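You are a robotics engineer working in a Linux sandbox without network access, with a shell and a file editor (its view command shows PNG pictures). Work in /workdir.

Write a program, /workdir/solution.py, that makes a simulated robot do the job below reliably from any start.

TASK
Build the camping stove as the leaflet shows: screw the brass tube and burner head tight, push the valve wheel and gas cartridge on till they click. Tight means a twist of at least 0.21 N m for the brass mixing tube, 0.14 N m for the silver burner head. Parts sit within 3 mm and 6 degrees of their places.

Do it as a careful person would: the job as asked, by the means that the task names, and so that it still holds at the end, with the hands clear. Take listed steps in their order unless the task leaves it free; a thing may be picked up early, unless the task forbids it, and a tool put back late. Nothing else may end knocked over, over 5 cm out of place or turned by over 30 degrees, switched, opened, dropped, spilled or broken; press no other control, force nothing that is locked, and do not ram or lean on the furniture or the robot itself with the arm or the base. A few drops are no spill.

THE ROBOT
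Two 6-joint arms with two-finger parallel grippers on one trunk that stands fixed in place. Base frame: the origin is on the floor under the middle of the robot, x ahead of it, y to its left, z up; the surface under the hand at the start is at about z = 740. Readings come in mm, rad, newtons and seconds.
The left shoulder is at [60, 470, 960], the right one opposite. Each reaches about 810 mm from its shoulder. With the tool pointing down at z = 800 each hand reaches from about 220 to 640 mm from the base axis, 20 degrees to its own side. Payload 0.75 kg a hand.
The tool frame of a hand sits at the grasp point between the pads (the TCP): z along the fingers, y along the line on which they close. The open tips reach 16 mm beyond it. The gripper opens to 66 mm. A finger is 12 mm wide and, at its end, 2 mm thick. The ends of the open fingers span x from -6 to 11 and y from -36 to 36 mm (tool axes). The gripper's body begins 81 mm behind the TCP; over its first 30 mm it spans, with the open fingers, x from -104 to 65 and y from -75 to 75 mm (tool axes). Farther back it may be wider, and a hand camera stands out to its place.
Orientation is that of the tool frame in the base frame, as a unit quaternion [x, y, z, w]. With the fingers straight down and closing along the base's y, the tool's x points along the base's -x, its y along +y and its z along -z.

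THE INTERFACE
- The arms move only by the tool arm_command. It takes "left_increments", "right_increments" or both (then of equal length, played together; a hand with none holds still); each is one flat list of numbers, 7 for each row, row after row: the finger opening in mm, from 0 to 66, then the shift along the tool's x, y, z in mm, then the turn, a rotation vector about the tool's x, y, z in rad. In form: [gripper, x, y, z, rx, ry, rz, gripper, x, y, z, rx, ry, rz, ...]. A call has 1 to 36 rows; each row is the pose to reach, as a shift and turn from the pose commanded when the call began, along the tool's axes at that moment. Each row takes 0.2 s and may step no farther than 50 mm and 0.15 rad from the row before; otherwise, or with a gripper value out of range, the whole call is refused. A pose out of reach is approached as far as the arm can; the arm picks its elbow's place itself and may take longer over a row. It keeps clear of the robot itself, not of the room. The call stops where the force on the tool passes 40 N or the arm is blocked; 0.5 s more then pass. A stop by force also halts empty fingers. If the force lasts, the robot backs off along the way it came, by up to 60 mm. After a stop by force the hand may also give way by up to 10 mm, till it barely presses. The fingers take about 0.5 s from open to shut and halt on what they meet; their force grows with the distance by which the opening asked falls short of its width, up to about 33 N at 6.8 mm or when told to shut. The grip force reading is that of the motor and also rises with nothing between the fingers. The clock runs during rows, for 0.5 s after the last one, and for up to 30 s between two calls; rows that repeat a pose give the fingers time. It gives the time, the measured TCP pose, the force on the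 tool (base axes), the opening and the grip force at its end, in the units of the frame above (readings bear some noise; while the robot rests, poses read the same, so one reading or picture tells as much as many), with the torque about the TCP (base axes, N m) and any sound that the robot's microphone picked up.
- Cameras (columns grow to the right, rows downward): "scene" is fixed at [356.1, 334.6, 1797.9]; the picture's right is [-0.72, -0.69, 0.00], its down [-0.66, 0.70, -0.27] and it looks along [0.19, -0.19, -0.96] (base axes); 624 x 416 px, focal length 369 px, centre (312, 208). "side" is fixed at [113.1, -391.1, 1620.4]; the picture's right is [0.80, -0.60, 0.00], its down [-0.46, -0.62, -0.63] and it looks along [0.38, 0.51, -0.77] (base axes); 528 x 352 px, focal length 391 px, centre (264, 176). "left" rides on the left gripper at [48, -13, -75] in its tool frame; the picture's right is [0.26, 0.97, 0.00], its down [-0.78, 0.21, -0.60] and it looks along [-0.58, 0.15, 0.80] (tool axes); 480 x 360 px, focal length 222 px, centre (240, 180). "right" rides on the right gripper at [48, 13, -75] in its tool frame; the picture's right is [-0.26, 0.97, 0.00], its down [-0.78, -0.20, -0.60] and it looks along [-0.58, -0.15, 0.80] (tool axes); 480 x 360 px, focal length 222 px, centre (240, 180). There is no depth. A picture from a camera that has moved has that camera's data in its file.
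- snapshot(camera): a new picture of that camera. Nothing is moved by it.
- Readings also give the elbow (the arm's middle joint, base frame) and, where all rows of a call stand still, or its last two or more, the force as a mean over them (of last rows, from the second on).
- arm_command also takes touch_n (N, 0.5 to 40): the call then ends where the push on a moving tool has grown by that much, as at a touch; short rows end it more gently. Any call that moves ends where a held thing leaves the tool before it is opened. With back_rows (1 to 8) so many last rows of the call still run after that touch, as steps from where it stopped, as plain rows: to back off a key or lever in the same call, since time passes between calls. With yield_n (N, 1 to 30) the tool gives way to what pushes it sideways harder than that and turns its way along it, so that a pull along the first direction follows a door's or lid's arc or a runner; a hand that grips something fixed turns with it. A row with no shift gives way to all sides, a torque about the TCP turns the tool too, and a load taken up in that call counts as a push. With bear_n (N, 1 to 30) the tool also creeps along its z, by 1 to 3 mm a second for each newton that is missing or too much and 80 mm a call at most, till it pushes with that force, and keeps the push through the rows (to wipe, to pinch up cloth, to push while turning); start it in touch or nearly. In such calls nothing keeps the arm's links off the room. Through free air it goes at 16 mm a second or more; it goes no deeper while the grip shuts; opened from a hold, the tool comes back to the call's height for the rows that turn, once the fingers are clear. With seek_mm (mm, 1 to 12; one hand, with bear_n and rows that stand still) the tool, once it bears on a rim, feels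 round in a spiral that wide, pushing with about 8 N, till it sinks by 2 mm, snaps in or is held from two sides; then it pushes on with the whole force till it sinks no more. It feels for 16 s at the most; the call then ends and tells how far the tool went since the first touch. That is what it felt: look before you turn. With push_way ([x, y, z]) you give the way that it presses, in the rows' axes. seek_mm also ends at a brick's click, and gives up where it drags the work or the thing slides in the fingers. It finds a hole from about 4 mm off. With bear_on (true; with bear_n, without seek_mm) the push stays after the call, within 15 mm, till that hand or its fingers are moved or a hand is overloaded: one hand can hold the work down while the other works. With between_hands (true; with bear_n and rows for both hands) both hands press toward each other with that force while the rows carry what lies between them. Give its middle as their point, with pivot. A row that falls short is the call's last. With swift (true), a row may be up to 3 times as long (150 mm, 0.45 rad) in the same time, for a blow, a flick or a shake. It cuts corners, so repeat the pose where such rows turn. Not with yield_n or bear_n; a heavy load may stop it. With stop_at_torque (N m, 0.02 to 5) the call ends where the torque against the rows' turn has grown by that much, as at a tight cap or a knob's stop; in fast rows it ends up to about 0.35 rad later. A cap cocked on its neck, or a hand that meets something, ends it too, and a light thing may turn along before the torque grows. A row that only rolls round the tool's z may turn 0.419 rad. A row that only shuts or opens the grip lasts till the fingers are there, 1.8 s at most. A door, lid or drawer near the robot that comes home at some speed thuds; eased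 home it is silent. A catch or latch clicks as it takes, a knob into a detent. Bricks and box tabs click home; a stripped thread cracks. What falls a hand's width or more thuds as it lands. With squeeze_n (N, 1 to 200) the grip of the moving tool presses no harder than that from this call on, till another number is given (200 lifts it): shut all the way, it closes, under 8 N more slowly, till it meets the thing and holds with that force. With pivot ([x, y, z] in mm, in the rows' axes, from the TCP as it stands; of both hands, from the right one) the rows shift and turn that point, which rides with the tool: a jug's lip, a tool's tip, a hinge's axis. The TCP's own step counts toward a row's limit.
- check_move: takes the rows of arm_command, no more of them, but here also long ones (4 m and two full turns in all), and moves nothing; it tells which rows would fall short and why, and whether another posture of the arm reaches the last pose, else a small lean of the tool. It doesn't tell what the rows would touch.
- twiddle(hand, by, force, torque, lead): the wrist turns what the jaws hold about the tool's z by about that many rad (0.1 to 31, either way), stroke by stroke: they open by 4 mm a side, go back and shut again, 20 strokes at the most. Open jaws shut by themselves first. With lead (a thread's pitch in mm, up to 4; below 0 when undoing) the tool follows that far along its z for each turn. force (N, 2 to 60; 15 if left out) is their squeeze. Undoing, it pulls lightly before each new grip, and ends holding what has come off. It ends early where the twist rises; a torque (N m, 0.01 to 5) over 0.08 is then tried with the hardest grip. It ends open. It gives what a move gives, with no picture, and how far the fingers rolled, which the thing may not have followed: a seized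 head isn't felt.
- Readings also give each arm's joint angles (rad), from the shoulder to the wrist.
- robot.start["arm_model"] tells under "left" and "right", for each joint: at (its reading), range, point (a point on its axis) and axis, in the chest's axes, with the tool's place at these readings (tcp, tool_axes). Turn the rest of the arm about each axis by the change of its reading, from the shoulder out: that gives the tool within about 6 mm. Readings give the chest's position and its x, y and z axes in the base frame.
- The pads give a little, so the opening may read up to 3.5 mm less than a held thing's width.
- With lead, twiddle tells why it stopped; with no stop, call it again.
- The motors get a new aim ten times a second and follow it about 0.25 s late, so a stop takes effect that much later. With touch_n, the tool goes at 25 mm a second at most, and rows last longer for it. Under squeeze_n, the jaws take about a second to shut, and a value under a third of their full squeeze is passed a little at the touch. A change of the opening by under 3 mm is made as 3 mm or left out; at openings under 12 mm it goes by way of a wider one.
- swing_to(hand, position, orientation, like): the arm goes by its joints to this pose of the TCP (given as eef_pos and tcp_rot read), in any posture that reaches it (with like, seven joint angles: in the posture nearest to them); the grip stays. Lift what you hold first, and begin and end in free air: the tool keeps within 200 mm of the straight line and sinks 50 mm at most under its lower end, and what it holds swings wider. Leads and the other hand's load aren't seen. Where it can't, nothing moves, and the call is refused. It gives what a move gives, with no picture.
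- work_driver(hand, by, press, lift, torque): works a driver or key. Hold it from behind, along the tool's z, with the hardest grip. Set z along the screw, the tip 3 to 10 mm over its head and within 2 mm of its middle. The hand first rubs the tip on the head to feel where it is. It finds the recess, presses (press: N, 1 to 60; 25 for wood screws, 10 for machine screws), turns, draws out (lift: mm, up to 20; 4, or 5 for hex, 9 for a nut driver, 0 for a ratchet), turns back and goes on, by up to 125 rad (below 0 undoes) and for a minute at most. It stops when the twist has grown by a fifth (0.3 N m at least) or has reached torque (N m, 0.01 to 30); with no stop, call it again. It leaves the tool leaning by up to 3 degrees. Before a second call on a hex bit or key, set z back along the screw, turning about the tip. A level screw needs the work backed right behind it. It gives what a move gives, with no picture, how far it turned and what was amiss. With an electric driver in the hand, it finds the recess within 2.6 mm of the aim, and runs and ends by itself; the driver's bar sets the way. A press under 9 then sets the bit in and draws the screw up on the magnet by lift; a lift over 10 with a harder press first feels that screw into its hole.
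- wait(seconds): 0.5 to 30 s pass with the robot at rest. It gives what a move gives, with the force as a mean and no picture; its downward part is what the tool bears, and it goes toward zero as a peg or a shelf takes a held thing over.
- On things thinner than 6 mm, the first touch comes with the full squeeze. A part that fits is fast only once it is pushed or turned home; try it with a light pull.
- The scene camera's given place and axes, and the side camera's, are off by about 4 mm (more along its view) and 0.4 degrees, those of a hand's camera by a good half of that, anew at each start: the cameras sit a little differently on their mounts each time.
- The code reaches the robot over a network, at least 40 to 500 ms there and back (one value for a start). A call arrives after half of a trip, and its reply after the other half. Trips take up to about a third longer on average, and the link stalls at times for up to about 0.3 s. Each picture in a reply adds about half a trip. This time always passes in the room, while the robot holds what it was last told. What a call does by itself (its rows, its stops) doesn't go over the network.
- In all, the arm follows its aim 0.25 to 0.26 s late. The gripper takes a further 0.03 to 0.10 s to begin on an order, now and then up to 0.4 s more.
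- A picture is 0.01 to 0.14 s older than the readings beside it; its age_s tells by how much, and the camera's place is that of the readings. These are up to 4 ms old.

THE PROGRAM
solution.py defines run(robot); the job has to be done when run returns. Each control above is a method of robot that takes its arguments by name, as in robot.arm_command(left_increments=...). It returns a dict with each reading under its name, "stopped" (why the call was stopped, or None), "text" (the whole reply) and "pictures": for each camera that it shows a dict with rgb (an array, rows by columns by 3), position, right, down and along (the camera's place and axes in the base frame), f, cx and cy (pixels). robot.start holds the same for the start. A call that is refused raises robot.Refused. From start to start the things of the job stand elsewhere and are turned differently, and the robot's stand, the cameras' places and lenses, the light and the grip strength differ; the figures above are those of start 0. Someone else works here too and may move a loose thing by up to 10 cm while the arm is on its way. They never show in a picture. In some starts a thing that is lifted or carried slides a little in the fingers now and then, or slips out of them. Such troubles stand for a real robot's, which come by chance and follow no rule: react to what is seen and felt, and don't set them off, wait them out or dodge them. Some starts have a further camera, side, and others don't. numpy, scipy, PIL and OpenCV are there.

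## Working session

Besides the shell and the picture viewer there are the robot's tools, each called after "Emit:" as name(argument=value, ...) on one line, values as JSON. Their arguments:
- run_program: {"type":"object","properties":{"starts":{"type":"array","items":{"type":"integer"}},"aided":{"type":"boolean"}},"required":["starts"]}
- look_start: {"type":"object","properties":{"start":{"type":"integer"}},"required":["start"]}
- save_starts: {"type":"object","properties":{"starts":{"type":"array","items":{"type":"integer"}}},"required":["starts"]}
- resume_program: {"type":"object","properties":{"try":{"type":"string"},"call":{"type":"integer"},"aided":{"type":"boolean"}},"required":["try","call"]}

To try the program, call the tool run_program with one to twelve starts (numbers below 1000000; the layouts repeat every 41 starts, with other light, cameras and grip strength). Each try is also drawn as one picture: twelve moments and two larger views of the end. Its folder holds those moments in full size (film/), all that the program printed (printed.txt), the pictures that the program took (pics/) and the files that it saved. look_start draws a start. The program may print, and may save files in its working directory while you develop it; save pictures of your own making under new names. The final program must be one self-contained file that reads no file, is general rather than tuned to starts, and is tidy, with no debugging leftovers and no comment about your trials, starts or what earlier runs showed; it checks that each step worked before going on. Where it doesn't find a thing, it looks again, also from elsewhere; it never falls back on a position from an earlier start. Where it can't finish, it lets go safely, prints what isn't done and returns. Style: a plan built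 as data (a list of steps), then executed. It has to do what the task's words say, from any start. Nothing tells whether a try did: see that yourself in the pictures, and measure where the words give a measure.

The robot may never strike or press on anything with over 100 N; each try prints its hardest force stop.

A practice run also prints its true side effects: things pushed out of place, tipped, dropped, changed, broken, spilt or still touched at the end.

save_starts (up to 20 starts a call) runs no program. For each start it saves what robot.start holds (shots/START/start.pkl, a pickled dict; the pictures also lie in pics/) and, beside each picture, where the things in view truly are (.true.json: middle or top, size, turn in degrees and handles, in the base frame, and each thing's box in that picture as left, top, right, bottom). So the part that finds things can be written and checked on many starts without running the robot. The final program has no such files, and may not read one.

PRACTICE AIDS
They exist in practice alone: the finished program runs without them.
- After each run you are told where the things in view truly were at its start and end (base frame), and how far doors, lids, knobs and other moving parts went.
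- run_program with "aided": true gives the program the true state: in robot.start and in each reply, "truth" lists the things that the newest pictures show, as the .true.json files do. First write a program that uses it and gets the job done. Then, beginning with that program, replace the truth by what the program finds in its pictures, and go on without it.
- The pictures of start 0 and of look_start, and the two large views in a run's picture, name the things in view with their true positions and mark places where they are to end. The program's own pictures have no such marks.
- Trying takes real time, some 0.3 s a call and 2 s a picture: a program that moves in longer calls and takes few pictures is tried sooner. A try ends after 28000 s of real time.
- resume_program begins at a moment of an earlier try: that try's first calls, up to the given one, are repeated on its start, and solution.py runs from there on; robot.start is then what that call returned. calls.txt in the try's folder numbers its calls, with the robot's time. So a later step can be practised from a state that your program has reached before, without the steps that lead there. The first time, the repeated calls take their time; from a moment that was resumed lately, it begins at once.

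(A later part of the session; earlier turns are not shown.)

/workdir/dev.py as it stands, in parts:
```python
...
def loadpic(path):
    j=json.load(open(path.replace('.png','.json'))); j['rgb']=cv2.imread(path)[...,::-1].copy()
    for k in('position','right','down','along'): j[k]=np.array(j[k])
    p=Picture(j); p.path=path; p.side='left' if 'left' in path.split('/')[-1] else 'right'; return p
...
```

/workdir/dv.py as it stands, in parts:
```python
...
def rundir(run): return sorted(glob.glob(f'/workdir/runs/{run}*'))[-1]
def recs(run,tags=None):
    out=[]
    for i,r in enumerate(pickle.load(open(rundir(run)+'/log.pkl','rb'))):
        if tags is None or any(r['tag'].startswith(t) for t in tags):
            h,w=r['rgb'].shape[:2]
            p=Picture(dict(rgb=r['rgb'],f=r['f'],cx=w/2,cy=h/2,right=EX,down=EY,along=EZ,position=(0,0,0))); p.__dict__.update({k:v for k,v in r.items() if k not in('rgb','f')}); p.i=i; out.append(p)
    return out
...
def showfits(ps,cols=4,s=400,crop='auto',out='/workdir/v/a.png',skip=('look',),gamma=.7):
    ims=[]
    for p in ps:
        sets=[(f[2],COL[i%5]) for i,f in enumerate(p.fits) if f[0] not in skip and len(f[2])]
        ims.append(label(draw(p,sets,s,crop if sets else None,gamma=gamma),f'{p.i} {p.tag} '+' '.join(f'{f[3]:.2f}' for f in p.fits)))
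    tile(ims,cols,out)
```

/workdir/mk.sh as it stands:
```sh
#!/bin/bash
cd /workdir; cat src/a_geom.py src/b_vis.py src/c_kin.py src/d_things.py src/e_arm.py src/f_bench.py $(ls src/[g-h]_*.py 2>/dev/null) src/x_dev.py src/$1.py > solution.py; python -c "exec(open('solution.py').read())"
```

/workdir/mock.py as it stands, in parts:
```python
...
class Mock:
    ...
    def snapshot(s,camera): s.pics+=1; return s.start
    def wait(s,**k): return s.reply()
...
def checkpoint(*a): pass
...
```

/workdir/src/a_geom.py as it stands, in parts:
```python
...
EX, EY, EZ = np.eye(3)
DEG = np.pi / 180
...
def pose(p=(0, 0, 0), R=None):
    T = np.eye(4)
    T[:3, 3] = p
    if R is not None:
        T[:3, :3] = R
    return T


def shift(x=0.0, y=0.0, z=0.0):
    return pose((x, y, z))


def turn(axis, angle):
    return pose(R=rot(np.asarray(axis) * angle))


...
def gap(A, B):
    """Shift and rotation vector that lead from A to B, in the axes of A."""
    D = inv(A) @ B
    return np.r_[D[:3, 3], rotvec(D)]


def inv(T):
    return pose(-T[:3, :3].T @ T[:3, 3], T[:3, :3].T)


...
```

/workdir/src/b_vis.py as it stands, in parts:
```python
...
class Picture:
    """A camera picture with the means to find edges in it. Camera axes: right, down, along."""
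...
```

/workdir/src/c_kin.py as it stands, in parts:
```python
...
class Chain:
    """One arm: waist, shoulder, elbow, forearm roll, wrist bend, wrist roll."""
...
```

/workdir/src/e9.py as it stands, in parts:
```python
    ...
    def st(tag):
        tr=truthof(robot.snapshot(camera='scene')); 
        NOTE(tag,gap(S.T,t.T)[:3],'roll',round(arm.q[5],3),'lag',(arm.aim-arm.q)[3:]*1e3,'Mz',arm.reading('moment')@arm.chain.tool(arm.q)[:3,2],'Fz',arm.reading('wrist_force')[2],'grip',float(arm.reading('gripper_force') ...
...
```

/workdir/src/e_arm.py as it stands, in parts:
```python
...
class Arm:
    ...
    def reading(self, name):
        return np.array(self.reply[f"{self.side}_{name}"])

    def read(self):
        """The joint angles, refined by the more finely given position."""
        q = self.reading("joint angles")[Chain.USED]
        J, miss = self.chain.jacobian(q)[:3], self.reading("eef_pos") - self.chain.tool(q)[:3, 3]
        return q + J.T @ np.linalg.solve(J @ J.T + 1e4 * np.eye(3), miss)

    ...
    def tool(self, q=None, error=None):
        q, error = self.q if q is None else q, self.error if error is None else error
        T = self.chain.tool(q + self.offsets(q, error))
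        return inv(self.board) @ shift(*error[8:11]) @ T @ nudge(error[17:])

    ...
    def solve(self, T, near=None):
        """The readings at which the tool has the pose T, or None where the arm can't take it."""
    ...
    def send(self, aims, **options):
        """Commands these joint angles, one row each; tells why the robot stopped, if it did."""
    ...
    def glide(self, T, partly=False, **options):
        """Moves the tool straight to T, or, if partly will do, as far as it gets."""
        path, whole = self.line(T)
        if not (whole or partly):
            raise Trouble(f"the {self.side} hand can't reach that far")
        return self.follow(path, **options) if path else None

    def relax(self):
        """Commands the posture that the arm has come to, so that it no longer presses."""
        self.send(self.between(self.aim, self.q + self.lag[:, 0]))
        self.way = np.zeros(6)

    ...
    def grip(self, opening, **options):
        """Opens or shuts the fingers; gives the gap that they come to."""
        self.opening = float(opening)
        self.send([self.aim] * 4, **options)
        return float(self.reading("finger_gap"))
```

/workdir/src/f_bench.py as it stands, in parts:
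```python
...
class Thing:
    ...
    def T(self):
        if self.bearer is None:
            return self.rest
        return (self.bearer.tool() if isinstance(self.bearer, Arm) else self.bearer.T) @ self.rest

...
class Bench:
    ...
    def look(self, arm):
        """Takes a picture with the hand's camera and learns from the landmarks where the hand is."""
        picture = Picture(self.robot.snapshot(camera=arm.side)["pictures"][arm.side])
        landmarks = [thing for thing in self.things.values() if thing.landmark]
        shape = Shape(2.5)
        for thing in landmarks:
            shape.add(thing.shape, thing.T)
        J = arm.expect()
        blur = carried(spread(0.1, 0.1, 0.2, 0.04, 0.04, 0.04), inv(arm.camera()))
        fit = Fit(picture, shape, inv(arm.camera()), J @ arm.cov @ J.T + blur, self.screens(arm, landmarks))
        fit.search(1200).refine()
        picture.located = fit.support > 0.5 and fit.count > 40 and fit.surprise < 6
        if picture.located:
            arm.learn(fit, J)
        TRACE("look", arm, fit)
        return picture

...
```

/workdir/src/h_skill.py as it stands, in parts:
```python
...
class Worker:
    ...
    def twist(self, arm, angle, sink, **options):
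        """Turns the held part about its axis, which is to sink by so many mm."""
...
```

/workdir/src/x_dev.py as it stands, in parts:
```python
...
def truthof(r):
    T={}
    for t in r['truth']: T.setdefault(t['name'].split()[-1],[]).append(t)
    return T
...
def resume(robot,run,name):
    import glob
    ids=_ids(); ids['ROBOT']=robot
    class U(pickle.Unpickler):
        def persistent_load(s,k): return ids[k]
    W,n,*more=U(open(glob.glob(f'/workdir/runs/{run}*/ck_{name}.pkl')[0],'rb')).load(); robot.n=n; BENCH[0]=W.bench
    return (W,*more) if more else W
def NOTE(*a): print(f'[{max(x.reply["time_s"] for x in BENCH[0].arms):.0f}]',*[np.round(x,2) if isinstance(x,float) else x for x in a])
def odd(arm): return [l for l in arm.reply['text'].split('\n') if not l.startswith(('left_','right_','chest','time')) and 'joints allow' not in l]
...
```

```bash
cd /workdir && cat runs/017_start15/printed.txt | cut -c1-260 | head -80
```

```text
  l look n161 sup0.76 z1.3 [ 0.03 -0.33 -0.5  -0.    0.02  0.01]
  l body n1151 sup0.67 z1.6 [ 0.09 -0.12 -0.26 -0.27  0.04  0.26]
  l tube n189 sup0.73 z0.6 [-0.41  0.42 -0.02  0.01 -0.08 -0.  ]
[ 0.    0.58 50.42]
  l look n134 sup0.85 z1.3 [-0.33 -0.17  0.06  0.1   0.03 -0.04]
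  l head n137 sup0.60 z0.2 [ 0.17 -0.05 -0.    0.03 -0.06 -0.  ]
  l look n101 sup0.85 z0.7 [ 0.05 -0.02  0.06  0.05  0.    0.01]
  l head n138 sup0.68 z0.7 [ 0.1  -0.1   0.22  0.02 -0.1  -0.  ]
[512] pick left head gap 40.3 off [ 1.17 -0.26  1.6   0.    0.    0.  ]
  l look n148 sup0.80 z0.4 [-0.01 -0.03 -0.06 -0.04 -0.02 -0.02]
  l body n770 sup0.67 z1.0 [-0.05 -0.05  0.21  0.16  0.    0.07]
  l wide n103 sup0.84 z0.3 [-0.66 -0.02  0.12 -0.08  0.   -0.  ]
  l head n103 sup0.84 z1.1 [-0.62 -0.01  0.05 -0.08 -0.07  0.  ]
[521]   lower [0. 0.] 18 -> [-1.   -0.31 18.15 -0.34 -0.    0.02] [-9.2  8.9  1.4]
[522]   lower [0. 0.] 13 -> [ 0.65 -0.89 13.26  0.1  -0.29 -0.26] [ 2.6 -1.6  4.5]
  l look n128 sup0.79 z0.8 [ 0.05 -0.11 -0.17  0.    0.02 -0.02]
  l body n745 sup0.68 z0.5 [ 0.07  0.01 -0.04  0.09 -0.03 -0.05]
  l wide n102 sup0.84 z0.2 [-0.03 -0.03  0.03 -0.09 -0.07 -0.  ]
  l head n103 sup0.84 z0.3 [-0.02 -0.02  0.02 -0.07 -0.02 -0.  ]
[527]   lower [0. 0.] 3 -> [ 0.07 -0.31  8.19 -0.05 -0.3   0.38] [-1.7  0.5 12.6]
[528]   lower [0. 0.] -2 -> [-0.24  0.47  5.67  0.15 -0.21  0.12] [-1.5  0.9 18.8]
[530]   lower [ 0.25 -0.5 ] 23 -> [-1.53 -0.65 20.01 -0.1   0.6  -0.15] [ 0.5 -0.2 -8.4]
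[532]   lower [ 0.25 -0.5 ] 18 -> [ 0.29 -0.54 17.45 -0.07 -0.03 -0.15] [ 0.7 -1.   5.1]
[533]   lower [ 0.25 -0.5 ] 13 -> [ 0.26 -0.59 12.38 -0.08  0.04 -0.16] [ 2.1 -2.   4.1]
  l look n126 sup0.76 z0.4 [ 0.01 -0.12  0.01 -0.02 -0.02 -0.  ]
  l body n742 sup0.69 z1.9 [-0.67  1.03  0.06  0.01 -0.02 -0.3 ]
  l wide n102 sup0.85 z0.3 [-0.14 -0.02  0.2  -0.03 -1.81 -0.01]
  l head n103 sup0.68 z1.5 [-0.11 -0.02  0.18  0.06 -0.01 -0.  ]
[539]   lower [ 0.25 -0.5 ] 3 -> [ 0.43 -0.03  8.17  0.09 -0.1  -0.05] [-1.9  1.2 10.5]
[540]   lower [ 0.25 -0.5 ] -2 -> [ 0.08  0.32  5.85 -0.03 -0.04 -0.02] [-2.5  2.8 17.6]
[542]   lower [ 0. -1.] 23 -> [-1.87 -1.33 19.8  -0.06  0.58 -0.2 ] [ 0.4  0.3 -7. ]
[544]   lower [ 0. -1.] 18 -> [-0.01 -1.52 17.73 -0.04  0.02  0.29] [ 1.2 -1.5  3.8]
[545]   lower [ 0. -1.] 13 -> [-0.19 -1.55 13.14 -0.03 -0.15  0.06] [ 1.8 -2.6  4.4]
  l look n130 sup0.78 z0.5 [-0.06 -0.11 -0.04 -0.01 -0.   -0.03]
  l body n747 sup0.69 z0.7 [-0.37  0.26 -0.07 -0.01  0.02  0.15]
  l wide n101 sup0.86 z0.7 [ 0.13  0.01 -0.07  0.   -4.03 -0.01]
  l head n103 sup0.57 z1.2 [-0.08 -0.    0.17  0.03  0.04 -0.  ]
[550]   lower [ 0. -1.] 3 -> [ 0.12 -0.58  8.61  0.02 -0.05  0.14] [-1.8  0.8 11.4]
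[552]   lower [ 0. -1.] -2 -> [-0.08  0.36  5.97  0.02  0.05  0.14] [-1.3  0.3 19. ]
[553]   lower [ 0.25 -1.  ] 23 -> [-1.19 -2.04 20.31 -0.09  0.69 -0.25] [ 0.6  0.5 -8.3]
[555]   lower [ 0.25 -1.  ] 18 -> [ 0.9  -1.46 19.29 -0.03 -0.21  0.19] [10.9 -9.8 -3.1]
[556]   lower [ 0.25 -1.  ] 13 -> [-0.43 -0.16 12.06  0.14 -0.18 -0.31] [-2.1  2.6  0.8]
  l look n131 sup0.25 z2.5 [ 0.26 -0.03 -0.43  0.04  0.12  0.04]
  l body n779 sup0.67 z5.7 [ 2.13 -2.09  1.62 -0.07 -0.11  0.03]
  l wide n102 sup0.82 z0.5 [ 0.07 -0.    0.    0.01 -2.99 -0.  ]
  l head n103 sup0.59 z1.0 [-0.05  0.    0.11  0.02 -0.01 -0.  ]
[563]   lower [ 0.25 -1.  ] 3 -> [ 1.19 -0.52  8.51 -0.01 -0.46  0.13] [ 1.8 -0.2 11.9]
[565]   lower [ 0.25 -1.  ] -2 -> [ 2.73 -0.49  7.76  0.   -0.86  0.13] [-1.7  3.1 15.8]
[567]   lower [ 0.   -1.25] 23 -> [-0.28 -1.8  21.41 -0.16  0.22 -0.2 ] [ 2.1 -1.  -7. ]
[568]   lower [ 0.   -1.25] 18 -> [ 0.63 -1.6  18.72  0.04 -0.35 -0.17] [ 1.6 -2.3  3.9]
[570]   lower [ 0.   -1.25] 13 -> [ 0.47 -1.06 13.11  0.23 -0.06  0.12] [-0.3 -0.2  3.3]
  l look n122 sup0.79 z0.8 [ 0.1  -0.07 -0.11 -0.02  0.05  0.01]
  l body n729 sup0.69 z5.1 [-1.93  1.64 -1.5   0.   -0.05 -0.05]
  l wide n104 sup0.83 z0.5 [-0.73  0.04 -0.07 -0.06  2.2   0.  ]
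  l head n102 sup0.51 z1.1 [-0.03 -0.01 -0.01 -0.13 -0.04  0.  ]
[574]   lower [ 0.   -1.25] 3 -> [-0.4   0.57  5.48 -0.13  0.18  0.25] [0.  0.8 9.3]
[576]   press 2 -> [-0.07  0.66  5.29 -0.11 -0.15  0.26] [ 1.7 -0.6 18. ] []
[576] in [-0.07  0.66  5.29] roll -0.05 lag [ -2.93 -17.46 -27.03] Mz -0.01 Fz 18.0 grip 31.8 [(-149.0, [837.0, 850.0]), (14.0, [805.0, 840.0]), (-90.0, [755.0, 818.0])] []
CHECKPOINT head call 276
[579] squeeze [-0.28  0.45  5.41] roll -0.05 lag [  1.9    1.36 -21.94] Mz 0.02 Fz -1.8 grip 9.8 [(-149.0, [837.0, 850.0]), (14.0, [805.0, 840.0]), (-90.0, [755.0, 818.0])] []
[586] 0 [-0.55  0.33  3.96] roll -2.44 lag [  3.94   0.46 -27.97] Mz -0.01 Fz -2.5 grip 11.4 [(73.0, [836.0, 850.0]), (14.0, [805.0, 840.0]), (-90.0, [755.0, 818.0])] []
CHECKPOINT headsnug call 282
[595] squeeze 10 [-0.61 -0.14  4.  ] roll -2.13 lag [  1.18  -3.99 -24.19] Mz -0.03 Fz 3.6 grip 9.7 [(73.0, [836.0, 850.0]), (14.0, [805.0, 840.0]), (-90.0, [755.0, 818.0])] []
[598] wind [-0.69 -0.08  3.97] roll -2.28 lag [  1.39  -4.07 -28.95] Mz 0.01 Fz -4.2 grip 9.1 [(65.0, [836.0, 850.0]), (14.0, [805.0, 841.0]), (-90.0, [755.0, 818.0])] []
[602] wind [-0.75  0.01  3.8 ] roll -2.43 lag [  1.64  -2.29 -28.01] Mz 0.04 Fz -4.7 grip 8.7 [(56.0, [836.0, 850.0]), (14.0, [806.0, 841.0]), (-90.0, [755.0, 818.0])] []
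[605] wind [-0.82  0.14  3.82] roll -2.57 lag [  1.62  -3.9  -31.21] Mz 0.0 Fz -4.7 grip 9.8 [(48.0, [836.0, 850.0]), (14.0, [806.0, 841.0]), (-90.0, [755.0, 818.0])] []
[613] squeeze 14 [-1.09 -0.22  4.05] roll -2.27 lag [  4.1   -1.7  -17.09] Mz 0.02 Fz 2.6 grip 11.4 [(48.0, [836.0, 850.0]), (14.0, [805.0, 840.0]), (-90.0, [755.0, 818.0])] []
[616] wind [-1.26 -0.2   3.93] roll -2.41 lag [  1.92  -4.74 -32.21] Mz -0.06 Fz -4.9 grip 12.9 [(40.0, [836.0, 850.0]), (14.0, [806.0, 841.0]), (-90.0, [755.0, 818.0])] []
[619] wind [-1.31 -0.41  4.12] roll -2.56 lag [  1.65  -4.69 -30.21] Mz 0.02 Fz -5.6 grip 12.9 [(32.0, [836.0, 850.0]), (14.0, [806.0, 841.0]), (-90.0, [755.0, 818.0])] []
[623] wind [-1.08 -0.46  4.25] roll -2.71 lag [  1.85  -2.16 -27.26] Mz -0.01 Fz -5.5 grip 13.2 [(24.0, [836.0, 850.0]), (14.0, [806.0, 841.0]), (-91.0, [755.0, 818.0])] []
[631] squeeze 18 [-1.42 -0.61  4.5 ] roll -2.41 lag [  1.72  -3.51 -16.93] Mz 0.04 Fz 3.6 grip 15.3 [(24.0, [836.0, 849.0]), (14.0, [805.0, 840.0]), (-90.0, [755.0, 818.0])] []
[634] wind [-1.77 -0.53  4.51] roll -2.56 lag [ -0.57   1.48 -24.22] Mz -0.11 Fz -7.7 grip 15.6 [(16.0, [836.0, 850.0]), (14.0, [806.0, 841.0]), (-90.0, [755.0, 818.0])] []
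[637] wind [-1.86 -0.15  4.49] roll -2.71 lag [  0.1   -3.77 -26.66] Mz -0.02 Fz -6.5 grip 15.3 [(7.0, [836.0, 849.0]), (14.0, [806.0, 841.0]), (-90.0, [755.0, 818.0])] []
[641] wind [-1.89  0.    4.41] roll -2.85 lag [ -0.94  -0.21 -29.69] Mz -0.08 Fz -7.4 grip 15.5 [(-1.0, [836.0, 849.0]), (14.0, [806.0, 841.0]), (-90.0, [755.0, 818.0])] []
[649] squeeze 22 [-2.   -0.7   4.75] roll -2.55 lag [  1.85  -5.02 -18.14] Mz -0.0 Fz 2.9 grip 19.4 [(-1.0, [836.0, 849.0]), (14.0, [805.0, 840.0]), (-90.0, [755.0, 818.0])] []
[652] wind [-2.05 -0.29  4.82] roll -2.7 lag [ -1.45  -4.34 -24.91] Mz -0.02 Fz -5.2 grip 19.5 [(-10.0, [836.0, 849.0]), (14.0, [805.0, 840.0]), (-90.0, [755.0, 818.0])] []
[656] wind [-2.26  0.    4.64] roll -2.85 lag [ -0.92  -2.61 -23.9 ] Mz 0.0 Fz -5.7 grip 19.2 [(-18.0, [836.0, 849.0]), (14.0, [806.0, 841.0]), (-90.0, [755.0, 818.0])] []
[659] wind [-2.3   0.27  4.44] roll -3.0 lag [ -1.75   1.42 -28.96] Mz -0.09 Fz -3.5 grip 19.0 [(-27.0, [836.0, 849.0]), (14.0, [805.0, 840.0]), (-90.0, [755.0, 818.0])] []
[667] squeeze 26 [-2.56 -0.54  5.03] roll -2.7 lag [  2.13   0.13 -19.44] Mz 0.04 Fz 3.1 grip 26.0 [(-26.0, [836.0, 849.0]), (14.0, [805.0, 840.0]), (-90.0, [755.0, 818.0])] []
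[670] wind [-2.51 -0.19  5.12] roll -2.84 lag [  0.07  -4.69 -26.82] Mz -0.05 Fz 7.4 grip 25.3 [(-35.0, [836.0, 849.0]), (14.0, [805.0, 840.0]), (-90.0, [755.0, 818.0])] []
```

```bash
cd /workdir && cat > t7.py <<'E'
exec(open('dv.py').read())
run=sys.argv[1]
ps=recs(run); st=pickle.load(open('shots/15/start.pkl','rb')); C={s:Chain(st,s) for s in('left','right')}
M={s:inv(C[s].tool(np.array(st[s+'_joint angles'])[Chain.USED]))@Picture(st['pictures'][s]).given for s in C}
fs=[f for f in sorted(glob.glob(rundir(run)+'/pics/*.png')) if not f.endswith(('scene.png','side.png'))]
L=[loadpic(f) for f in fs]
for p in ps:
    l=min(L,key=lambda l:np.abs(l.rgb.astype(int)-p.rgb).mean())
    g=gap(C[p.side].tool(p.q)@M[p.side],l.given); print(p.i,l.path[-14:],g[:3],g[3:]/DEG,json.load(open(l.path[:-3]+'json')).get('age_s'),[round(f[3],2) for f in p.fits])
showfits([ps[i] for i in (5,6,7)],3,2,crop=(120,0,400,200),skip=('wide',))
E
python t7.py 017
```

```text
0 s/270_left.png [ 0.15  0.31 -0.44] [0.05 0.03 0.02] 0.033 [np.float64(0.76), np.float64(0.67), np.float64(0.73)]
1 s/272_left.png [ 0.42 -0.2  -0.22] [ 0.05  0.08 -0.05] 0.047 [np.float64(0.85), np.float64(0.6)]
2 s/274_left.png [ 0.34 -0.18 -0.38] [0.03 0.07 0.03] 0.017 [np.float64(0.85), np.float64(0.68)]
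3 s/283_left.png [ 0.08  0.07 -0.27] [0.02 0.01 0.01] 0.028 [np.float64(0.8), np.float64(0.67), np.float64(0.84), np.float64(0.84)]
4 s/286_left.png [ 0.21  0.01 -0.24] [ 0.03  0.06 -0.05] 0.033 [np.float64(0.79), np.float64(0.68), np.float64(0.84), np.float64(0.84)]
5 s/293_left.png [ 0.05 -0.12 -0.07] [ 0.01  0.03 -0.03] 0.024 [np.float64(0.76), np.float64(0.69), np.float64(0.85), np.float64(0.68)]
6 s/302_left.png [ 0.02  0.23 -0.26] [ 0.01  0.06 -0.06] 0.023 [np.float64(0.78), np.float64(0.69), np.float64(0.86), np.float64(0.57)]
7 s/309_left.png [ 0.33 -1.57  0.22] [0.69 0.12 0.08] 0.017 [np.float64(0.25), np.float64(0.67), np.float64(0.82), np.float64(0.59)]
8 s/318_left.png [ 0.44  0.33 -0.4 ] [ 0.01  0.07 -0.02] 0.029 [np.float64(0.79), np.float64(0.69), np.float64(0.83), np.float64(0.51)]
```

View /workdir/v/a.png

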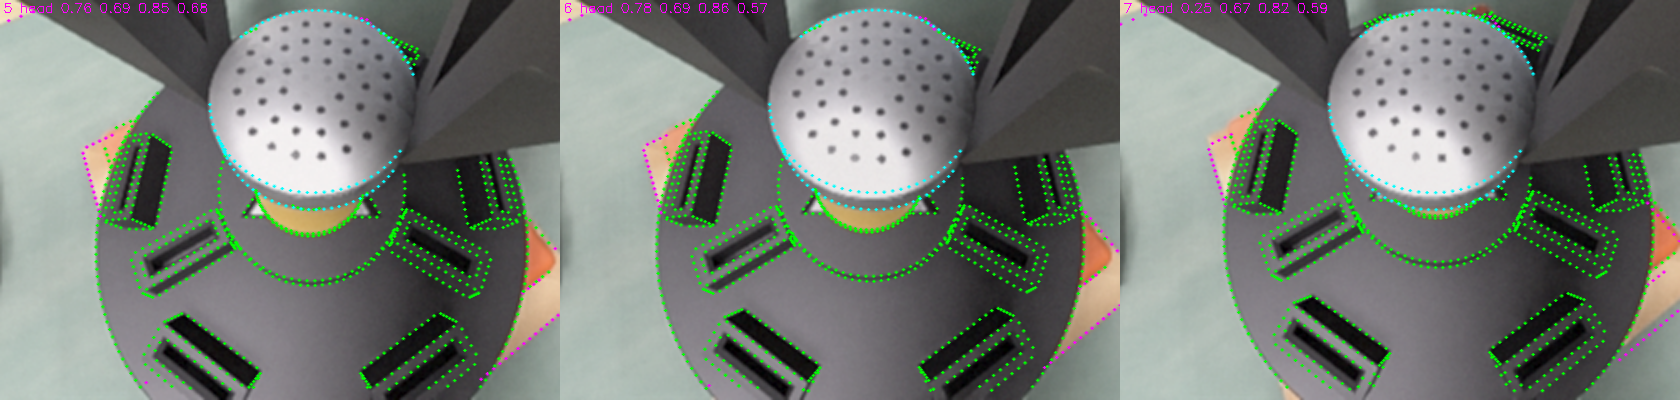

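```bash
cd /workdir && cat runs/017_start15/pics/309_left.json; cat > src/e9.py <<'E'
def main(robot):
    W,S,way=resume(robot,'017','head'); B=W.bench; T=B.things; arm=way.arm; t=T['head']; VERB[0]=0; body=T['body']
    r=robot.snapshot(camera='left'); print(r.keys(), r['text'])
    def st(tag):
        tr=truthof(robot.snapshot(camera='scene')); 
        NOTE(tag,gap(S.T,t.T)[:3],'roll',round(arm.q[5],3),'lag',(arm.aim-arm.q-arm.lag[:,0])[3:]*1e3,'Mz',arm.reading('moment')@arm.chain.tool(arm.q)[:3,2],'Fz',arm.reading('wrist_force')[2],'grip',float(arm.reading('gripper_force')),[(x.get('yaw'),x.get('foot_top_z')[0]) for x in (tr.get(n,[{}])[0] for n in ('head','tube','body'))],odd(arm))
    arm.relax()
    arm.grip(0,squeeze_n=10); st('squeeze')
    for k in range(12):
        W.twist(arm,-2.4,4,pace=1); st(f'{k}')
        if (arm.aim-arm.q-arm.lag[:,0])[5]<-.018: break
        arm.relax(); arm.grip(60)
        W.twist(arm,2.4,0); arm.grip(0)
    checkpoint(W,'headsnug',S,way)
    for sq in (10,14,18,22,26,30,200):
        arm.relax(); arm.grip(60); W.twist(arm,.5,0); arm.grip(0,squeeze_n=sq); st(f'squeeze {sq}')
        for j in range(3): W.twist(arm,-.15,0,pace=.3,rest=3); st('wind')
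E
./mk.sh e9
```

```text
{"position": [370.2, 174.8, 934.2], "right": [0.5203, 0.8536, 0.0268], "down": [0.6999, -0.4441, 0.5593], "along": [0.4893, -0.2723, -0.8285], "f": 221.8, "cx": 240.0, "cy": 180.0, "age_s": 0.017}
```

Emit:
resume_program(try="017_start15", call=276, aided=true)

```text
start 15: the program ran to its end; ended at 852 s after 140 calls; force stops 0; side effects: stove head is still touched; picture: runs/018_start15/film.png
truly, at the start (base frame, mm): black slotted dish middle [431.0, -276.0, 763.0], turned -152.0 degrees; steel pot arm middle [324.0, 439.0, 789.0], turned 0.0 degrees; steel pot arm middle [324.0, 389.0, 789.0], turned 0.0 degrees; steel pot arm middle [324.0, 339.0, 789.0], turned 0.0 degrees; gold wind petal middle [458.0, 474.0, 784.0], turned 0.0 degrees; gold wind petal middle [458.0, 434.0, 784.0], turned 0.0 degrees; gold wind petal middle [458.0, 394.0, 784.0], turned 0.0 degrees; gold wind petal middle [458.0, 354.0, 784.0], turned 0.0 degrees; gold wind petal middle [458.0, 314.0, 784.0], turned 0.0 degrees; gold wind petal middle [458.0, 274.0, 784.0], turned 0.0 degrees; brass mixing tube middle [352.0, -150.0, 772.0], turned -23.0 degrees; silver burner head middle [319.0, 68.0, 762.0], turned 174.0 degrees; black valve wheel middle [431.0, -70.0, 763.0], turned 19.0 degrees; blue gas cartridge middle [523.0, -83.0, 787.0], turned -180.0 degrees; stove board middle [408.0, 90.0, 753.0], turned -90.0 degrees; orange stove body middle [408.0, 116.0, 786.0], turned -90.0 degrees
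truly, at the end (base frame, mm): black slotted dish middle [409.0, 149.0, 801.0], turned -91.0 degrees; steel pot arm middle [324.0, 437.0, 789.0], turned 0.0 degrees; steel pot arm middle [324.0, 387.0, 789.0], turned 0.0 degrees; gold wind petal middle [459.0, 472.0, 784.0], turned 0.0 degrees; gold wind petal middle [459.0, 432.0, 784.0], turned 0.0 degrees; gold wind petal middle [459.0, 392.0, 784.0], turned 0.0 degrees; gold wind petal middle [459.0, 352.0, 784.0], turned 0.0 degrees; gold wind petal middle [459.0, 312.0, 784.0], turned 0.0 degrees; gold wind petal middle [459.0, 272.0, 784.0], turned 0.0 degrees; brass mixing tube middle [409.0, 150.0, 823.0], turned -11.0 degrees; silver burner head middle [409.0, 150.0, 838.0], turned -174.0 degrees; black valve wheel middle [432.0, -70.0, 763.0], turned 19.0 degrees; blue gas cartridge middle [524.0, -84.0, 787.0], turned -180.0 degrees; orange stove body middle [408.0, 116.0, 786.0], turned -91.0 degrees; stove board middle [409.0, 90.0, 753.0], turned -90.0 degrees; stove leaflet middle [732.0, 208.0, 873.0], turned -81.0 degrees
-0.26 Fz -4.7 grip 18.5 [(-164.0, 832.0), (-1.0, 805.0), (-91.0, 755.0)] []
[788] squeeze 22 [  0.11  -0.7  -14.49] roll -1.49 lag [-1.13 -3.62  4.43] Mz 0.05 Fz 2.6 grip 19.9 [(-164.0, 832.0), (-1.0, 805.0), (-91.0, 755.0)] []
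[792] wind [ -0.06  -0.19 -15.5 ] roll -1.61 lag [ -3.34  -1.74 -27.33] Mz -0.31 Fz -5.1 grip 19.4 [(-164.0, 832.0), (-1.0, 805.0), (-91.0, 755.0)] []
[795] wind [ -0.3   -0.66 -15.93] roll -1.75 lag [  0.48  -0.53 -10.83] Mz -0.01 Fz -7.5 grip 19.5 [(-164.0, 832.0), (-1.0, 805.0), (-91.0, 755.0)] []
[798] wind [ -0.98  -2.35 -15.64] roll -1.86 lag [ -5.94  -4.96 -41.61] Mz -0.41 Fz -7.2 grip 18.3 [(-165.0, 832.0), (-2.0, 805.0), (-91.0, 755.0)] []
[806] squeeze 26 [  0.48  -1.91 -15.09] roll -1.37 lag [ 0.85 -4.13  4.29] Mz 0.0 Fz 3.3 grip 23.4 [(-165.0, 832.0), (-2.0, 805.0), (-91.0, 755.0)] []
[810] wind [  0.14  -1.88 -15.18] roll -1.47 lag [ -5.92  -7.9  -50.  ] Mz -0.48 Fz -5.1 grip 24.9 [(-167.0, 832.0), (-4.0, 805.0), (-91.0, 755.0)] []
[813] wind [ -0.15  -2.19 -15.4 ] roll -1.57 lag [ -5.3   -4.76 -48.06] Mz -0.41 Fz -5.6 grip 25.8 [(-168.0, 832.0), (-5.0, 805.0), (-91.0, 755.0)] []
[816] wind [ -0.33  -3.53 -15.68] roll -1.69 lag [ -7.71  -4.48 -37.4 ] Mz -0.38 Fz -4.5 grip 25.6 [(-168.0, 832.0), (-5.0, 805.0), (-91.0, 755.0)] []
[824] squeeze 30 [  0.08  -3.04 -15.11] roll -1.21 lag [-2.1  -1.66  7.24] Mz -0.01 Fz 3.0 grip 33.0 [(-168.0, 832.0), (-5.0, 806.0), (-90.0, 755.0)] []
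[827] wind [  0.27  -1.45 -16.  ] roll -1.34 lag [ -2.84  -2.09 -14.29] Mz -0.14 Fz -6.7 grip 30.4 [(-168.0, 832.0), (-5.0, 805.0), (-91.0, 755.0)] []
[830] wind [  0.24  -2.65 -16.01] roll -1.42 lag [ -8.5   -5.88 -66.57] Mz -0.69 Fz -7.7 grip 29.4 [(-169.0, 832.0), (-6.0, 805.0), (-91.0, 755.0)] []
[834] wind [  0.09  -2.76 -15.99] roll -1.49 lag [ -7.96  -5.33 -81.7 ] Mz -0.84 Fz -8.6 grip 29.5 [(-172.0, 832.0), (-9.0, 805.0), (-91.0, 755.0)] []
[842] squeeze 200 [  0.75  -1.75 -15.67] roll -1.01 lag [-2.09 -3.69  4.32] Mz -0.0 Fz -0.3 grip 33.0 [(-172.0, 832.0), (-9.0, 806.0), (-90.0, 755.0)] []
[845] wind [  0.59  -1.59 -15.92] roll -1.09 lag [ -9.91   2.   -61.13] Mz -0.65 Fz -0.5 grip 33.0 [(-173.0, 832.0), (-10.0, 805.0), (-91.0, 755.0)] []
[848] wind [  0.01  -0.58 -16.22] roll -1.19 lag [ -4.59   1.7  -54.79] Mz -0.54 Fz -0.5 grip 32.8 [(-173.0, 832.0), (-10.0, 805.0), (-91.0, 755.0)] []
[851] wind [ -0.58   0.78 -16.45] roll -1.29 lag [ -4.06  -1.31 -42.37] Mz -0.45 Fz 2.8 grip 33.0 [(-174.0, 832.0), (-11.0, 805.0), (-91.0, 755.0)] []
```

```bash
cd /workdir && cat runs/018_start15/printed.txt | cut -c1-360 | head -22
```

```text
dict_keys(['stopped', 'text', 'taken', 'truth', 'pictures']) taken
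[579] squeeze [-0.2   0.38  5.61] roll -0.05 lag [-0.19 -0.13  0.  ] Mz 0.06 Fz -2.4 grip 10.9 [(-149.0, 837.0), (14.0, 805.0), (-90.0, 755.0)] []
[586] 0 [-0.93  0.13  3.37] roll -2.44 lag [  2.03  -2.5  -11.24] Mz -0.01 Fz -2.1 grip 10.6 [(73.0, 836.0), (14.0, 805.0), (-90.0, 755.0)] []
[606] 1 [0.06 0.79 1.34] roll -2.42 lag [ 0.05  4.13 -5.55] Mz -0.04 Fz -2.3 grip 8.4 [(-63.0, 835.0), (14.0, 805.0), (-90.0, 755.0)] []
[626] 2 [-1.03 -0.24 -0.66] roll -2.41 lag [ 1.19 -9.47 -6.56] Mz -0.01 Fz -1.3 grip 9.6 [(164.0, 835.0), (14.0, 805.0), (-90.0, 755.0)] []
[646] 3 [ 0.13  0.86 -4.02] roll -2.4 lag [ 3.2  -1.46 -5.78] Mz -0.0 Fz -3.3 grip 8.6 [(28.0, 834.0), (14.0, 805.0), (-90.0, 755.0)] []
[665] 4 [-0.36  0.06 -5.23] roll -2.4 lag [  2.01 -14.73  -7.93] Mz -0.03 Fz -1.4 grip 9.2 [(-105.0, 834.0), (14.0, 805.0), (-90.0, 755.0)] []
[685] 5 [ 0.47  1.19 -8.43] roll -2.38 lag [  3.38   2.04 -14.04] Mz -0.14 Fz -4.1 grip 9.1 [(119.0, 833.0), (14.0, 805.0), (-90.0, 755.0)] []
[705] 6 [  0.11  -0.8  -11.43] roll -2.36 lag [ -0.81  -6.95 -10.79] Mz -0.14 Fz -4.3 grip 7.7 [(-13.0, 832.0), (14.0, 805.0), (-90.0, 755.0)] []
[725] 7 [  0.64   0.3  -14.94] roll -2.33 lag [  2.65  -0.98 -22.31] Mz -0.13 Fz -5.2 grip 8.8 [(-133.0, 832.0), (11.0, 805.0), (-90.0, 755.0)] []
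CHECKPOINT headsnug call 339
[734] squeeze 10 [  0.65   0.02 -14.12] roll -1.83 lag [-0.1  -8.52  3.75] Mz -0.02 Fz 2.8 grip 8.7 [(-133.0, 832.0), (11.0, 805.0), (-90.0, 755.0)] []
[737] wind [  0.48   0.06 -14.21] roll -1.96 lag [ -2.36  -7.78 -22.45] Mz -0.17 Fz -4.3 grip 8.2 [(-141.0, 832.0), (9.0, 805.0), (-90.0, 755.0)] []
[740] wind [  0.24   0.27 -14.53] roll -2.09 lag [ -4.49  -3.73 -24.12] Mz -0.2 Fz -5.0 grip 8.4 [(-147.0, 832.0), (6.0, 805.0), (-90.0, 755.0)] []
[743] wind [  0.44   0.93 -14.82] roll -2.22 lag [  1.41  -7.35 -25.09] Mz -0.19 Fz -4.4 grip 10.3 [(-149.0, 832.0), (6.0, 805.0), (-91.0, 755.0)] []
[752] squeeze 14 [  0.12   1.31 -14.13] roll -1.72 lag [ -0.39 -11.82   1.67] Mz 0.01 Fz 2.0 grip 12.3 [(-149.0, 832.0), (6.0, 805.0), (-91.0, 755.0)] []
[755] wind [  0.32   1.56 -14.96] roll -1.85 lag [ -2.93  -0.08 -13.32] Mz -0.17 Fz -5.0 grip 12.4 [(-149.0, 832.0), (5.0, 805.0), (-91.0, 755.0)] []
[759] wind [  0.28   1.37 -15.36] roll -2.0 lag [-3.68 -8.06 -8.53] Mz -0.06 Fz -7.1 grip 11.7 [(-149.0, 832.0), (5.0, 805.0), (-91.0, 755.0)] []
[762] wind [  0.23   1.05 -15.23] roll -2.13 lag [ -5.5   -7.06 -22.07] Mz -0.22 Fz -3.8 grip 11.6 [(-151.0, 832.0), (5.0, 805.0), (-91.0, 755.0)] []
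[770] squeeze 18 [  0.57   0.38 -14.49] roll -1.63 lag [-1.31 -9.2  -2.05] Mz 0.04 Fz 2.6 grip 15.8 [(-151.0, 832.0), (5.0, 806.0), (-91.0, 755.0)] []
[774] wind [  0.1    0.22 -14.87] roll -1.75 lag [ -4.18  -5.8  -28.95] Mz -0.34 Fz -8.6 grip 16.1 [(-158.0, 832.0), (4.0, 806.0), (-91.0, 755.0)] []
[777] wind [ -0.26   0.37 -15.25] roll -1.86 lag [ -5.93  -1.48 -37.37] Mz -0.4 Fz -7.7 grip 16.4 [(-163.0, 832.0), (0.0, 805.0), (-91.0, 755.0)] []
```

```bash
cd /workdir && python - <<'E'
def sub(f,a,b):
    s=open(f).read(); assert a in s,(f,a); open(f,'w').write(s.replace(a,b))
sub('src/f_bench.py','''["pictures"][arm.side])
        landmarks''','''["pictures"][arm.side])
        arm.q = arm.chain.solve(picture.given @ inv(arm.mount), arm.q)
        landmarks''')
E
cat > src/e9.py <<'E'
def main(robot):
    W,S,way=resume(robot,'015','snug'); B=W.bench; T=B.things; arm=way.arm; t=T['tube']; VERB[0]=0; body=T['body']
    arm.aim=arm.aim+np.r_[0,0,0,0,0,.022]
    def st(tag):
        tr=truthof(robot.snapshot(camera='scene')); 
        M=np.mean([robot.wait(seconds=.5)['left_moment'] for _ in range(3)],0)
        NOTE(tag,gap(S.T,t.T)[:3],'roll',round(arm.q[5]/DEG,1),'lag',(arm.aim-arm.q-arm.lag[:,0])[3:]*1e3,'M',M@arm.chain.tool(arm.q)[:3,:3],'F',arm.reading('wrist_force')@arm.chain.tool(arm.q)[:3,:3],float(arm.reading('finger_gap')),[x.get('yaw') for x in (tr.get(n,[{}])[0] for n in ('tube','dish','body'))],odd(arm))
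    def roll(d,n,tag):
        for k in range(n): arm.send([arm.aim+np.r_[0,0,0,0,0,d]]*2); st(tag)
    arm.relax(); st('relaxed')
    roll(.015,4,'undo'); roll(.1,5,'undo'); roll(-.1,4,'do'); roll(-.04,8,'do')
    arm.relax(); arm.grip(44)
    G=pose(t.T[:3,3]*[1,1,0]+[0,0,50.44])@pose(R=arm.tool()[:3,:3])@turn(EZ,.3)@shift(-3,0,-17)
    arm.glide(G@shift(z=3),pace=.3,free=False); print('tips',gap(G,arm.tool())); print(arm.grip(0)); arm.relax(); st('flange')
    roll(-.04,12,'flange'); arm.relax(); roll(.025,6,'undo'); roll(.1,5,'undo')
E
./mk.sh e9
```

```text
(no output)
```

Emit:
resume_program(try="015_start15", call=222, aided=true)

```text
start 15: the program ran to its end; ended at 750 s after 235 calls; force stops 0; side effects: stove tube is still touched; picture: runs/019_start15/film.png
truly, at the start (base frame, mm): black slotted dish middle [431.0, -276.0, 763.0], turned -152.0 degrees; steel pot arm middle [324.0, 439.0, 789.0], turned 0.0 degrees; steel pot arm middle [324.0, 389.0, 789.0], turned 0.0 degrees; steel pot arm middle [324.0, 339.0, 789.0], turned 0.0 degrees; gold wind petal middle [458.0, 474.0, 784.0], turned 0.0 degrees; gold wind petal middle [458.0, 434.0, 784.0], turned 0.0 degrees; gold wind petal middle [458.0, 394.0, 784.0], turned 0.0 degrees; gold wind petal middle [458.0, 354.0, 784.0], turned 0.0 degrees; gold wind petal middle [458.0, 314.0, 784.0], turned 0.0 degrees; gold wind petal middle [458.0, 274.0, 784.0], turned 0.0 degrees; brass mixing tube middle [352.0, -150.0, 772.0], turned -23.0 degrees; silver burner head middle [319.0, 68.0, 762.0], turned 174.0 degrees; black valve wheel middle [431.0, -70.0, 763.0], turned 19.0 degrees; blue gas cartridge middle [523.0, -83.0, 787.0], turned -180.0 degrees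; stove board middle [408.0, 90.0, 753.0], turned -90.0 degrees; orange stove body middle [408.0, 116.0, 786.0], turned -90.0 degrees
truly, at the end (base frame, mm): black slotted dish middle [409.0, 149.0, 801.0], turned -89.0 degrees; steel pot arm middle [324.0, 437.0, 789.0], turned 0.0 degrees; steel pot arm middle [324.0, 387.0, 789.0], turned 0.0 degrees; gold wind petal middle [459.0, 472.0, 784.0], turned 0.0 degrees; gold wind petal middle [459.0, 432.0, 784.0], turned 0.0 degrees; gold wind petal middle [459.0, 392.0, 784.0], turned 0.0 degrees; gold wind petal middle [459.0, 352.0, 784.0], turned 0.0 degrees; gold wind petal middle [459.0, 312.0, 784.0], turned 0.0 degrees; gold wind petal middle [459.0, 272.0, 784.0], turned 0.0 degrees; brass mixing tube middle [409.0, 149.0, 823.0], turned 45.0 degrees; silver burner head middle [320.0, 67.0, 762.0], turned 174.0 degrees; black valve wheel middle [432.0, -71.0, 763.0], turned 19.0 degrees; blue gas cartridge middle [524.0, -84.0, 787.0], turned -180.0 degrees; orange stove body middle [409.0, 116.0, 787.0], turned -89.0 degrees; stove board middle [409.0, 89.0, 753.0], turned -90.0 degrees; stove leaflet middle [732.0, 208.0, 873.0], turned -81.0 degrees
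[652] flange [-3.67  2.01 -4.01] roll -35.8 lag [ -8.58  -4.41 -25.  ] M [ 0.23  0.25 -0.18] F [-3.92  4.04 -3.3 ] 30.7 [8.0, -91.0, -91.0] []
[658] flange [-4.16  2.78 -4.28] roll -38.4 lag [ -6.38  -3.39 -20.  ] M [ 0.24  0.22 -0.15] F [-3.95  3.41 -3.97] 31.0 [8.0, -91.0, -91.0] []
[663] flange [-4.59  3.41 -4.36] roll -41.6 lag [-6.67 -2.96 -4.  ] M [0.19 0.18 0.1 ] F [-0.37  1.01 -2.11] 31.0 [9.0, -91.0, -91.0] []
[669] flange [-4.52  4.22 -4.39] roll -44.7 lag [-3.62 -1.8  10.  ] M [0.14 0.1  0.1 ] F [ 2.71 -1.29 -1.71] 30.2 [9.0, -90.0, -90.0] []
[674] flange [-4.89  4.62 -4.03] roll -47.1 lag [-1.66 -4.17 12.  ] M [-0.27 -0.05  0.14] F [10.48 -9.33  2.61] 30.0 [10.0, -90.0, -90.0] []
[679] flange [-4.81  5.05 -3.82] roll -48.6 lag [ 0.32 -6.82 -2.  ] M [0.21 0.08 0.  ] F [ 4.5  -1.48 -0.04] 30.0 [10.0, -90.0, -90.0] []
[685] flange [-4.95  5.98 -4.02] roll -50.8 lag [-3.5  -6.92 -3.  ] M [-0.14  0.06  0.01] F [ 5.88 -5.42 -0.04] 30.0 [10.0, -90.0, -90.0] []
[692] undo [-5.08  5.7  -4.02] roll -50.4 lag [-6.84 -0.27 18.  ] M [-0.07  0.06  0.12] F [-0.75  2.61  3.25] 30.0 [10.0, -90.0, -90.0] []
[697] undo [-5.    5.38 -4.11] roll -49.0 lag [-7.05  1.45 18.  ] M [0.2  0.16 0.11] F [-6.89  9.15 -2.15] 30.0 [10.0, -90.0, -90.0] []
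[702] undo [-5.56  5.26 -4.11] roll -47.9 lag [-7.08  1.51 24.  ] M [-0.14 -0.27  0.11] F [ 2.28 -1.9   3.54] 30.0 [10.0, -89.0, -89.0] []
[708] undo [-5.41  4.98 -4.19] roll -46.4 lag [-6.58  1.98 23.  ] M [0.2  0.19 0.17] F [-3.51  5.42  0.11] 30.0 [11.0, -89.0, -89.0] []
[713] undo [-5.46  4.75 -4.2 ] roll -45.7 lag [-8.25  3.44 36.  ] M [-0.11  0.07  0.28] F [-1.02  1.34  2.23] 30.0 [11.0, -89.0, -89.0] []
[719] undo [-5.45  4.27 -4.01] roll -43.9 lag [-3.25  3.33 29.  ] M [-0.13  0.04  0.26] F [-1.24  1.08  2.04] 30.2 [11.0, -89.0, -89.0] []
[724] undo [-5.16  3.12 -4.3 ] roll -38.8 lag [-4.99  6.64 40.  ] M [ 0.01 -0.04  0.29] F [-1.33  1.23  1.52] 30.7 [12.0, -89.0, -89.0] []
[730] undo [-7.12  3.71 -4.02] roll -31.3 lag [-5.28 -0.85  9.  ] M [-0.03  0.17  0.09] F [-3.74  3.51 -2.18] 30.0 [27.0, -89.0, -89.0] []
[735] undo [-7.62  3.03 -3.97] roll -25.5 lag [-8.12 -0.34  8.  ] M [0.03 0.05 0.05] F [-0.07  1.03  0.85] 30.0 [33.0, -89.0, -89.0] []
[740] undo [-7.99  2.63 -3.98] roll -19.9 lag [-8.21 -0.87 10.  ] M [0.11 0.25 0.07] F [-1.28  0.76  0.84] 30.0 [40.0, -89.0, -89.0] []
[746] undo [-8.11  1.76 -3.95] roll -14.4 lag [-10.34  -2.16  14.  ] M [-0.    0.01  0.08] F [ 4.09 -0.86  1.39] 30.0 [45.0, -89.0, -89.0] []
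```

```bash
cd /workdir && cat runs/019_start15/printed.txt | cut -c1-360 | head -27
```

```text
[492] relaxed [-0.18  0.4  -1.74] roll 1.0 lag [-3.36 -0.63 -0.  ] M [-0.21  0.37  0.04] F [-10.73   0.43  -2.44] 18.7 [14.0, -90.0, -90.0] []
[497] undo [-0.19  0.33 -1.75] roll 1.0 lag [-3.41  1.66 15.  ] M [-0.07 -0.04  0.09] F [-0.23 -0.59  1.17] 18.7 [14.0, -90.0, -90.0] []
[503] undo [-0.25  0.37 -1.75] roll 1.5 lag [-3.36  1.53 21.  ] M [-0.1  -0.14  0.15] F [-1.25  0.26  1.58] 18.7 [14.0, -90.0, -90.0] []
[508] undo [-0.34  0.37 -1.74] roll 2.1 lag [-5.06  0.8  25.  ] M [-0.11 -0.09  0.17] F [-0.16  0.53  2.51] 18.7 [14.0, -90.0, -90.0] []
[514] undo [-0.41  0.41 -1.75] roll 3.1 lag [-5.66  0.68 23.  ] M [-0.09 -0.1   0.17] F [-0.51  1.    1.88] 18.7 [15.0, -90.0, -90.0] []
[519] undo [-0.29  0.6  -1.65] roll 9.0 lag [-5.32  0.76 20.  ] M [-0.02 -0.26  0.13] F [-4.19  0.09  1.69] 18.7 [15.0, -90.0, -90.0] []
[524] undo [-0.4   0.8  -1.56] roll 13.9 lag [-5.67  1.22 34.  ] M [-0.09  0.29  0.24] F [-5.4  -0.1  -0.44] 18.5 [17.0, -89.0, -89.0] []
[530] undo [-0.54  0.69 -1.48] roll 21.0 lag [-7.22  0.63 10.  ] M [ 0.2  -0.21  0.04] F [4.2 1.8 3.8] 18.7 [24.0, -89.0, -89.0] []
[535] undo [-0.32  0.78 -1.38] roll 26.2 lag [-9.06 -0.08 20.  ] M [-0.07  0.28  0.1 ] F [-5.72 -2.25 -0.85] 18.7 [29.0, -89.0, -89.0] []
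[541] undo [-0.26  0.76 -1.15] roll 32.0 lag [-9.56  0.81 18.  ] M [0.13 0.03 0.04] F [-1.45 -0.23  1.07] 18.7 [35.0, -89.0, -90.0] []
[546] do [-0.47  0.79 -1.17] roll 27.6 lag [-5.23  0.65 -5.  ] M [ 0.09  0.08 -0.06] F [-2.28 -0.6   1.98] 18.7 [30.0, -90.0, -90.0] []
[552] do [-0.6   0.61 -1.16] roll 21.5 lag [-7.26  2.    2.  ] M [ 0.06 -0.   -0.  ] F [-2.36  0.87  2.94] 18.5 [24.0, -90.0, -90.0] []
[557] do [-0.69  0.69 -1.35] roll 16.6 lag [ -7.36   2.18 -13.  ] M [ 0.15  0.11 -0.14] F [-2.63 -0.18  2.55] 18.5 [20.0, -90.0, -90.0] []
[562] do [-0.76  0.5  -1.34] roll 11.2 lag [ -9.4    2.14 -18.  ] M [ 0.26 -0.12 -0.2 ] F [3.13 0.68 2.65] 18.5 [15.0, -91.0, -91.0] []
[568] do [-0.71  0.51 -1.33] roll 9.5 lag [ -9.45   2.27 -29.  ] M [ 0.05 -0.24 -0.24] F [2.96 0.98 2.34] 18.5 [14.0, -91.0, -91.0] []
[573] do [-0.64  0.27 -1.43] roll 7.3 lag [ -9.7    1.68 -30.  ] M [ 0.03  0.01 -0.25] F [-2.57  0.56  1.56] 18.5 [13.0, -91.0, -91.0] []
[579] do [-0.69  0.24 -1.52] roll 5.2 lag [ -9.79   2.54 -34.  ] M [ 0.13  0.04 -0.31] F [-2.43 -1.48  1.83] 18.7 [12.0, -91.0, -91.0] []
[584] do [-0.77  0.24 -1.53] roll 3.3 lag [ -9.18   2.4  -41.  ] M [ 0.03  0.06 -0.34] F [-1.83 -1.47  1.09] 18.7 [11.0, -91.0, -91.0] []
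[590] do [-0.78  0.28 -1.53] roll 0.6 lag [ -7.53   2.39 -33.  ] M [-0.01  0.06 -0.3 ] F [-1.53 -0.65  1.34] 18.7 [11.0, -91.0, -91.0] []
[595] do [-0.78  0.26 -1.44] roll -1.8 lag [ -7.63   2.28 -32.  ] M [-0.01  0.03 -0.31] F [-1.19 -0.51  1.18] 18.7 [11.0, -91.0, -91.0] []
[600] do [-0.59  0.54 -1.64] roll -4.6 lag [ -7.54   3.97 -23.  ] M [-0.02 -0.01 -0.23] F [-2.42 -0.12  0.65] 19.0 [10.0, -91.0, -91.0] []
[606] do [-0.58  0.48 -1.55] roll -6.6 lag [ -6.98   3.86 -28.  ] M [-0.03  0.03 -0.26] F [-1.46  0.31  1.25] 19.0 [10.0, -91.0, -91.0] []
tips [ 1.38  1.49  0.38 -0.   -0.   -0.02]
30.0
[620] flange [-1.21  0.37 -4.25] roll -23.6 lag [-3.5  0.1  2. ] M [-0.07  0.33 -0.  ] F [-9.97  3.92 -1.65] 30.0 [10.0, -90.0, -90.0] []
[625] flange [-1.48  0.52 -4.13] roll -24.3 lag [ -5.79   1.3  -26.  ] M [-0.11 -0.21 -0.21] F [-1.56  1.16  2.53] 30.0 [10.0, -90.0, -90.0] []
[631] flange [-1.94  0.94 -4.44] roll -26.0 lag [ -6.73   0.71 -36.  ] M [ 0.04  0.3  -0.26] F [-9.08  3.83 -1.68] 30.0 [10.0, -91.0, -91.0] []
```

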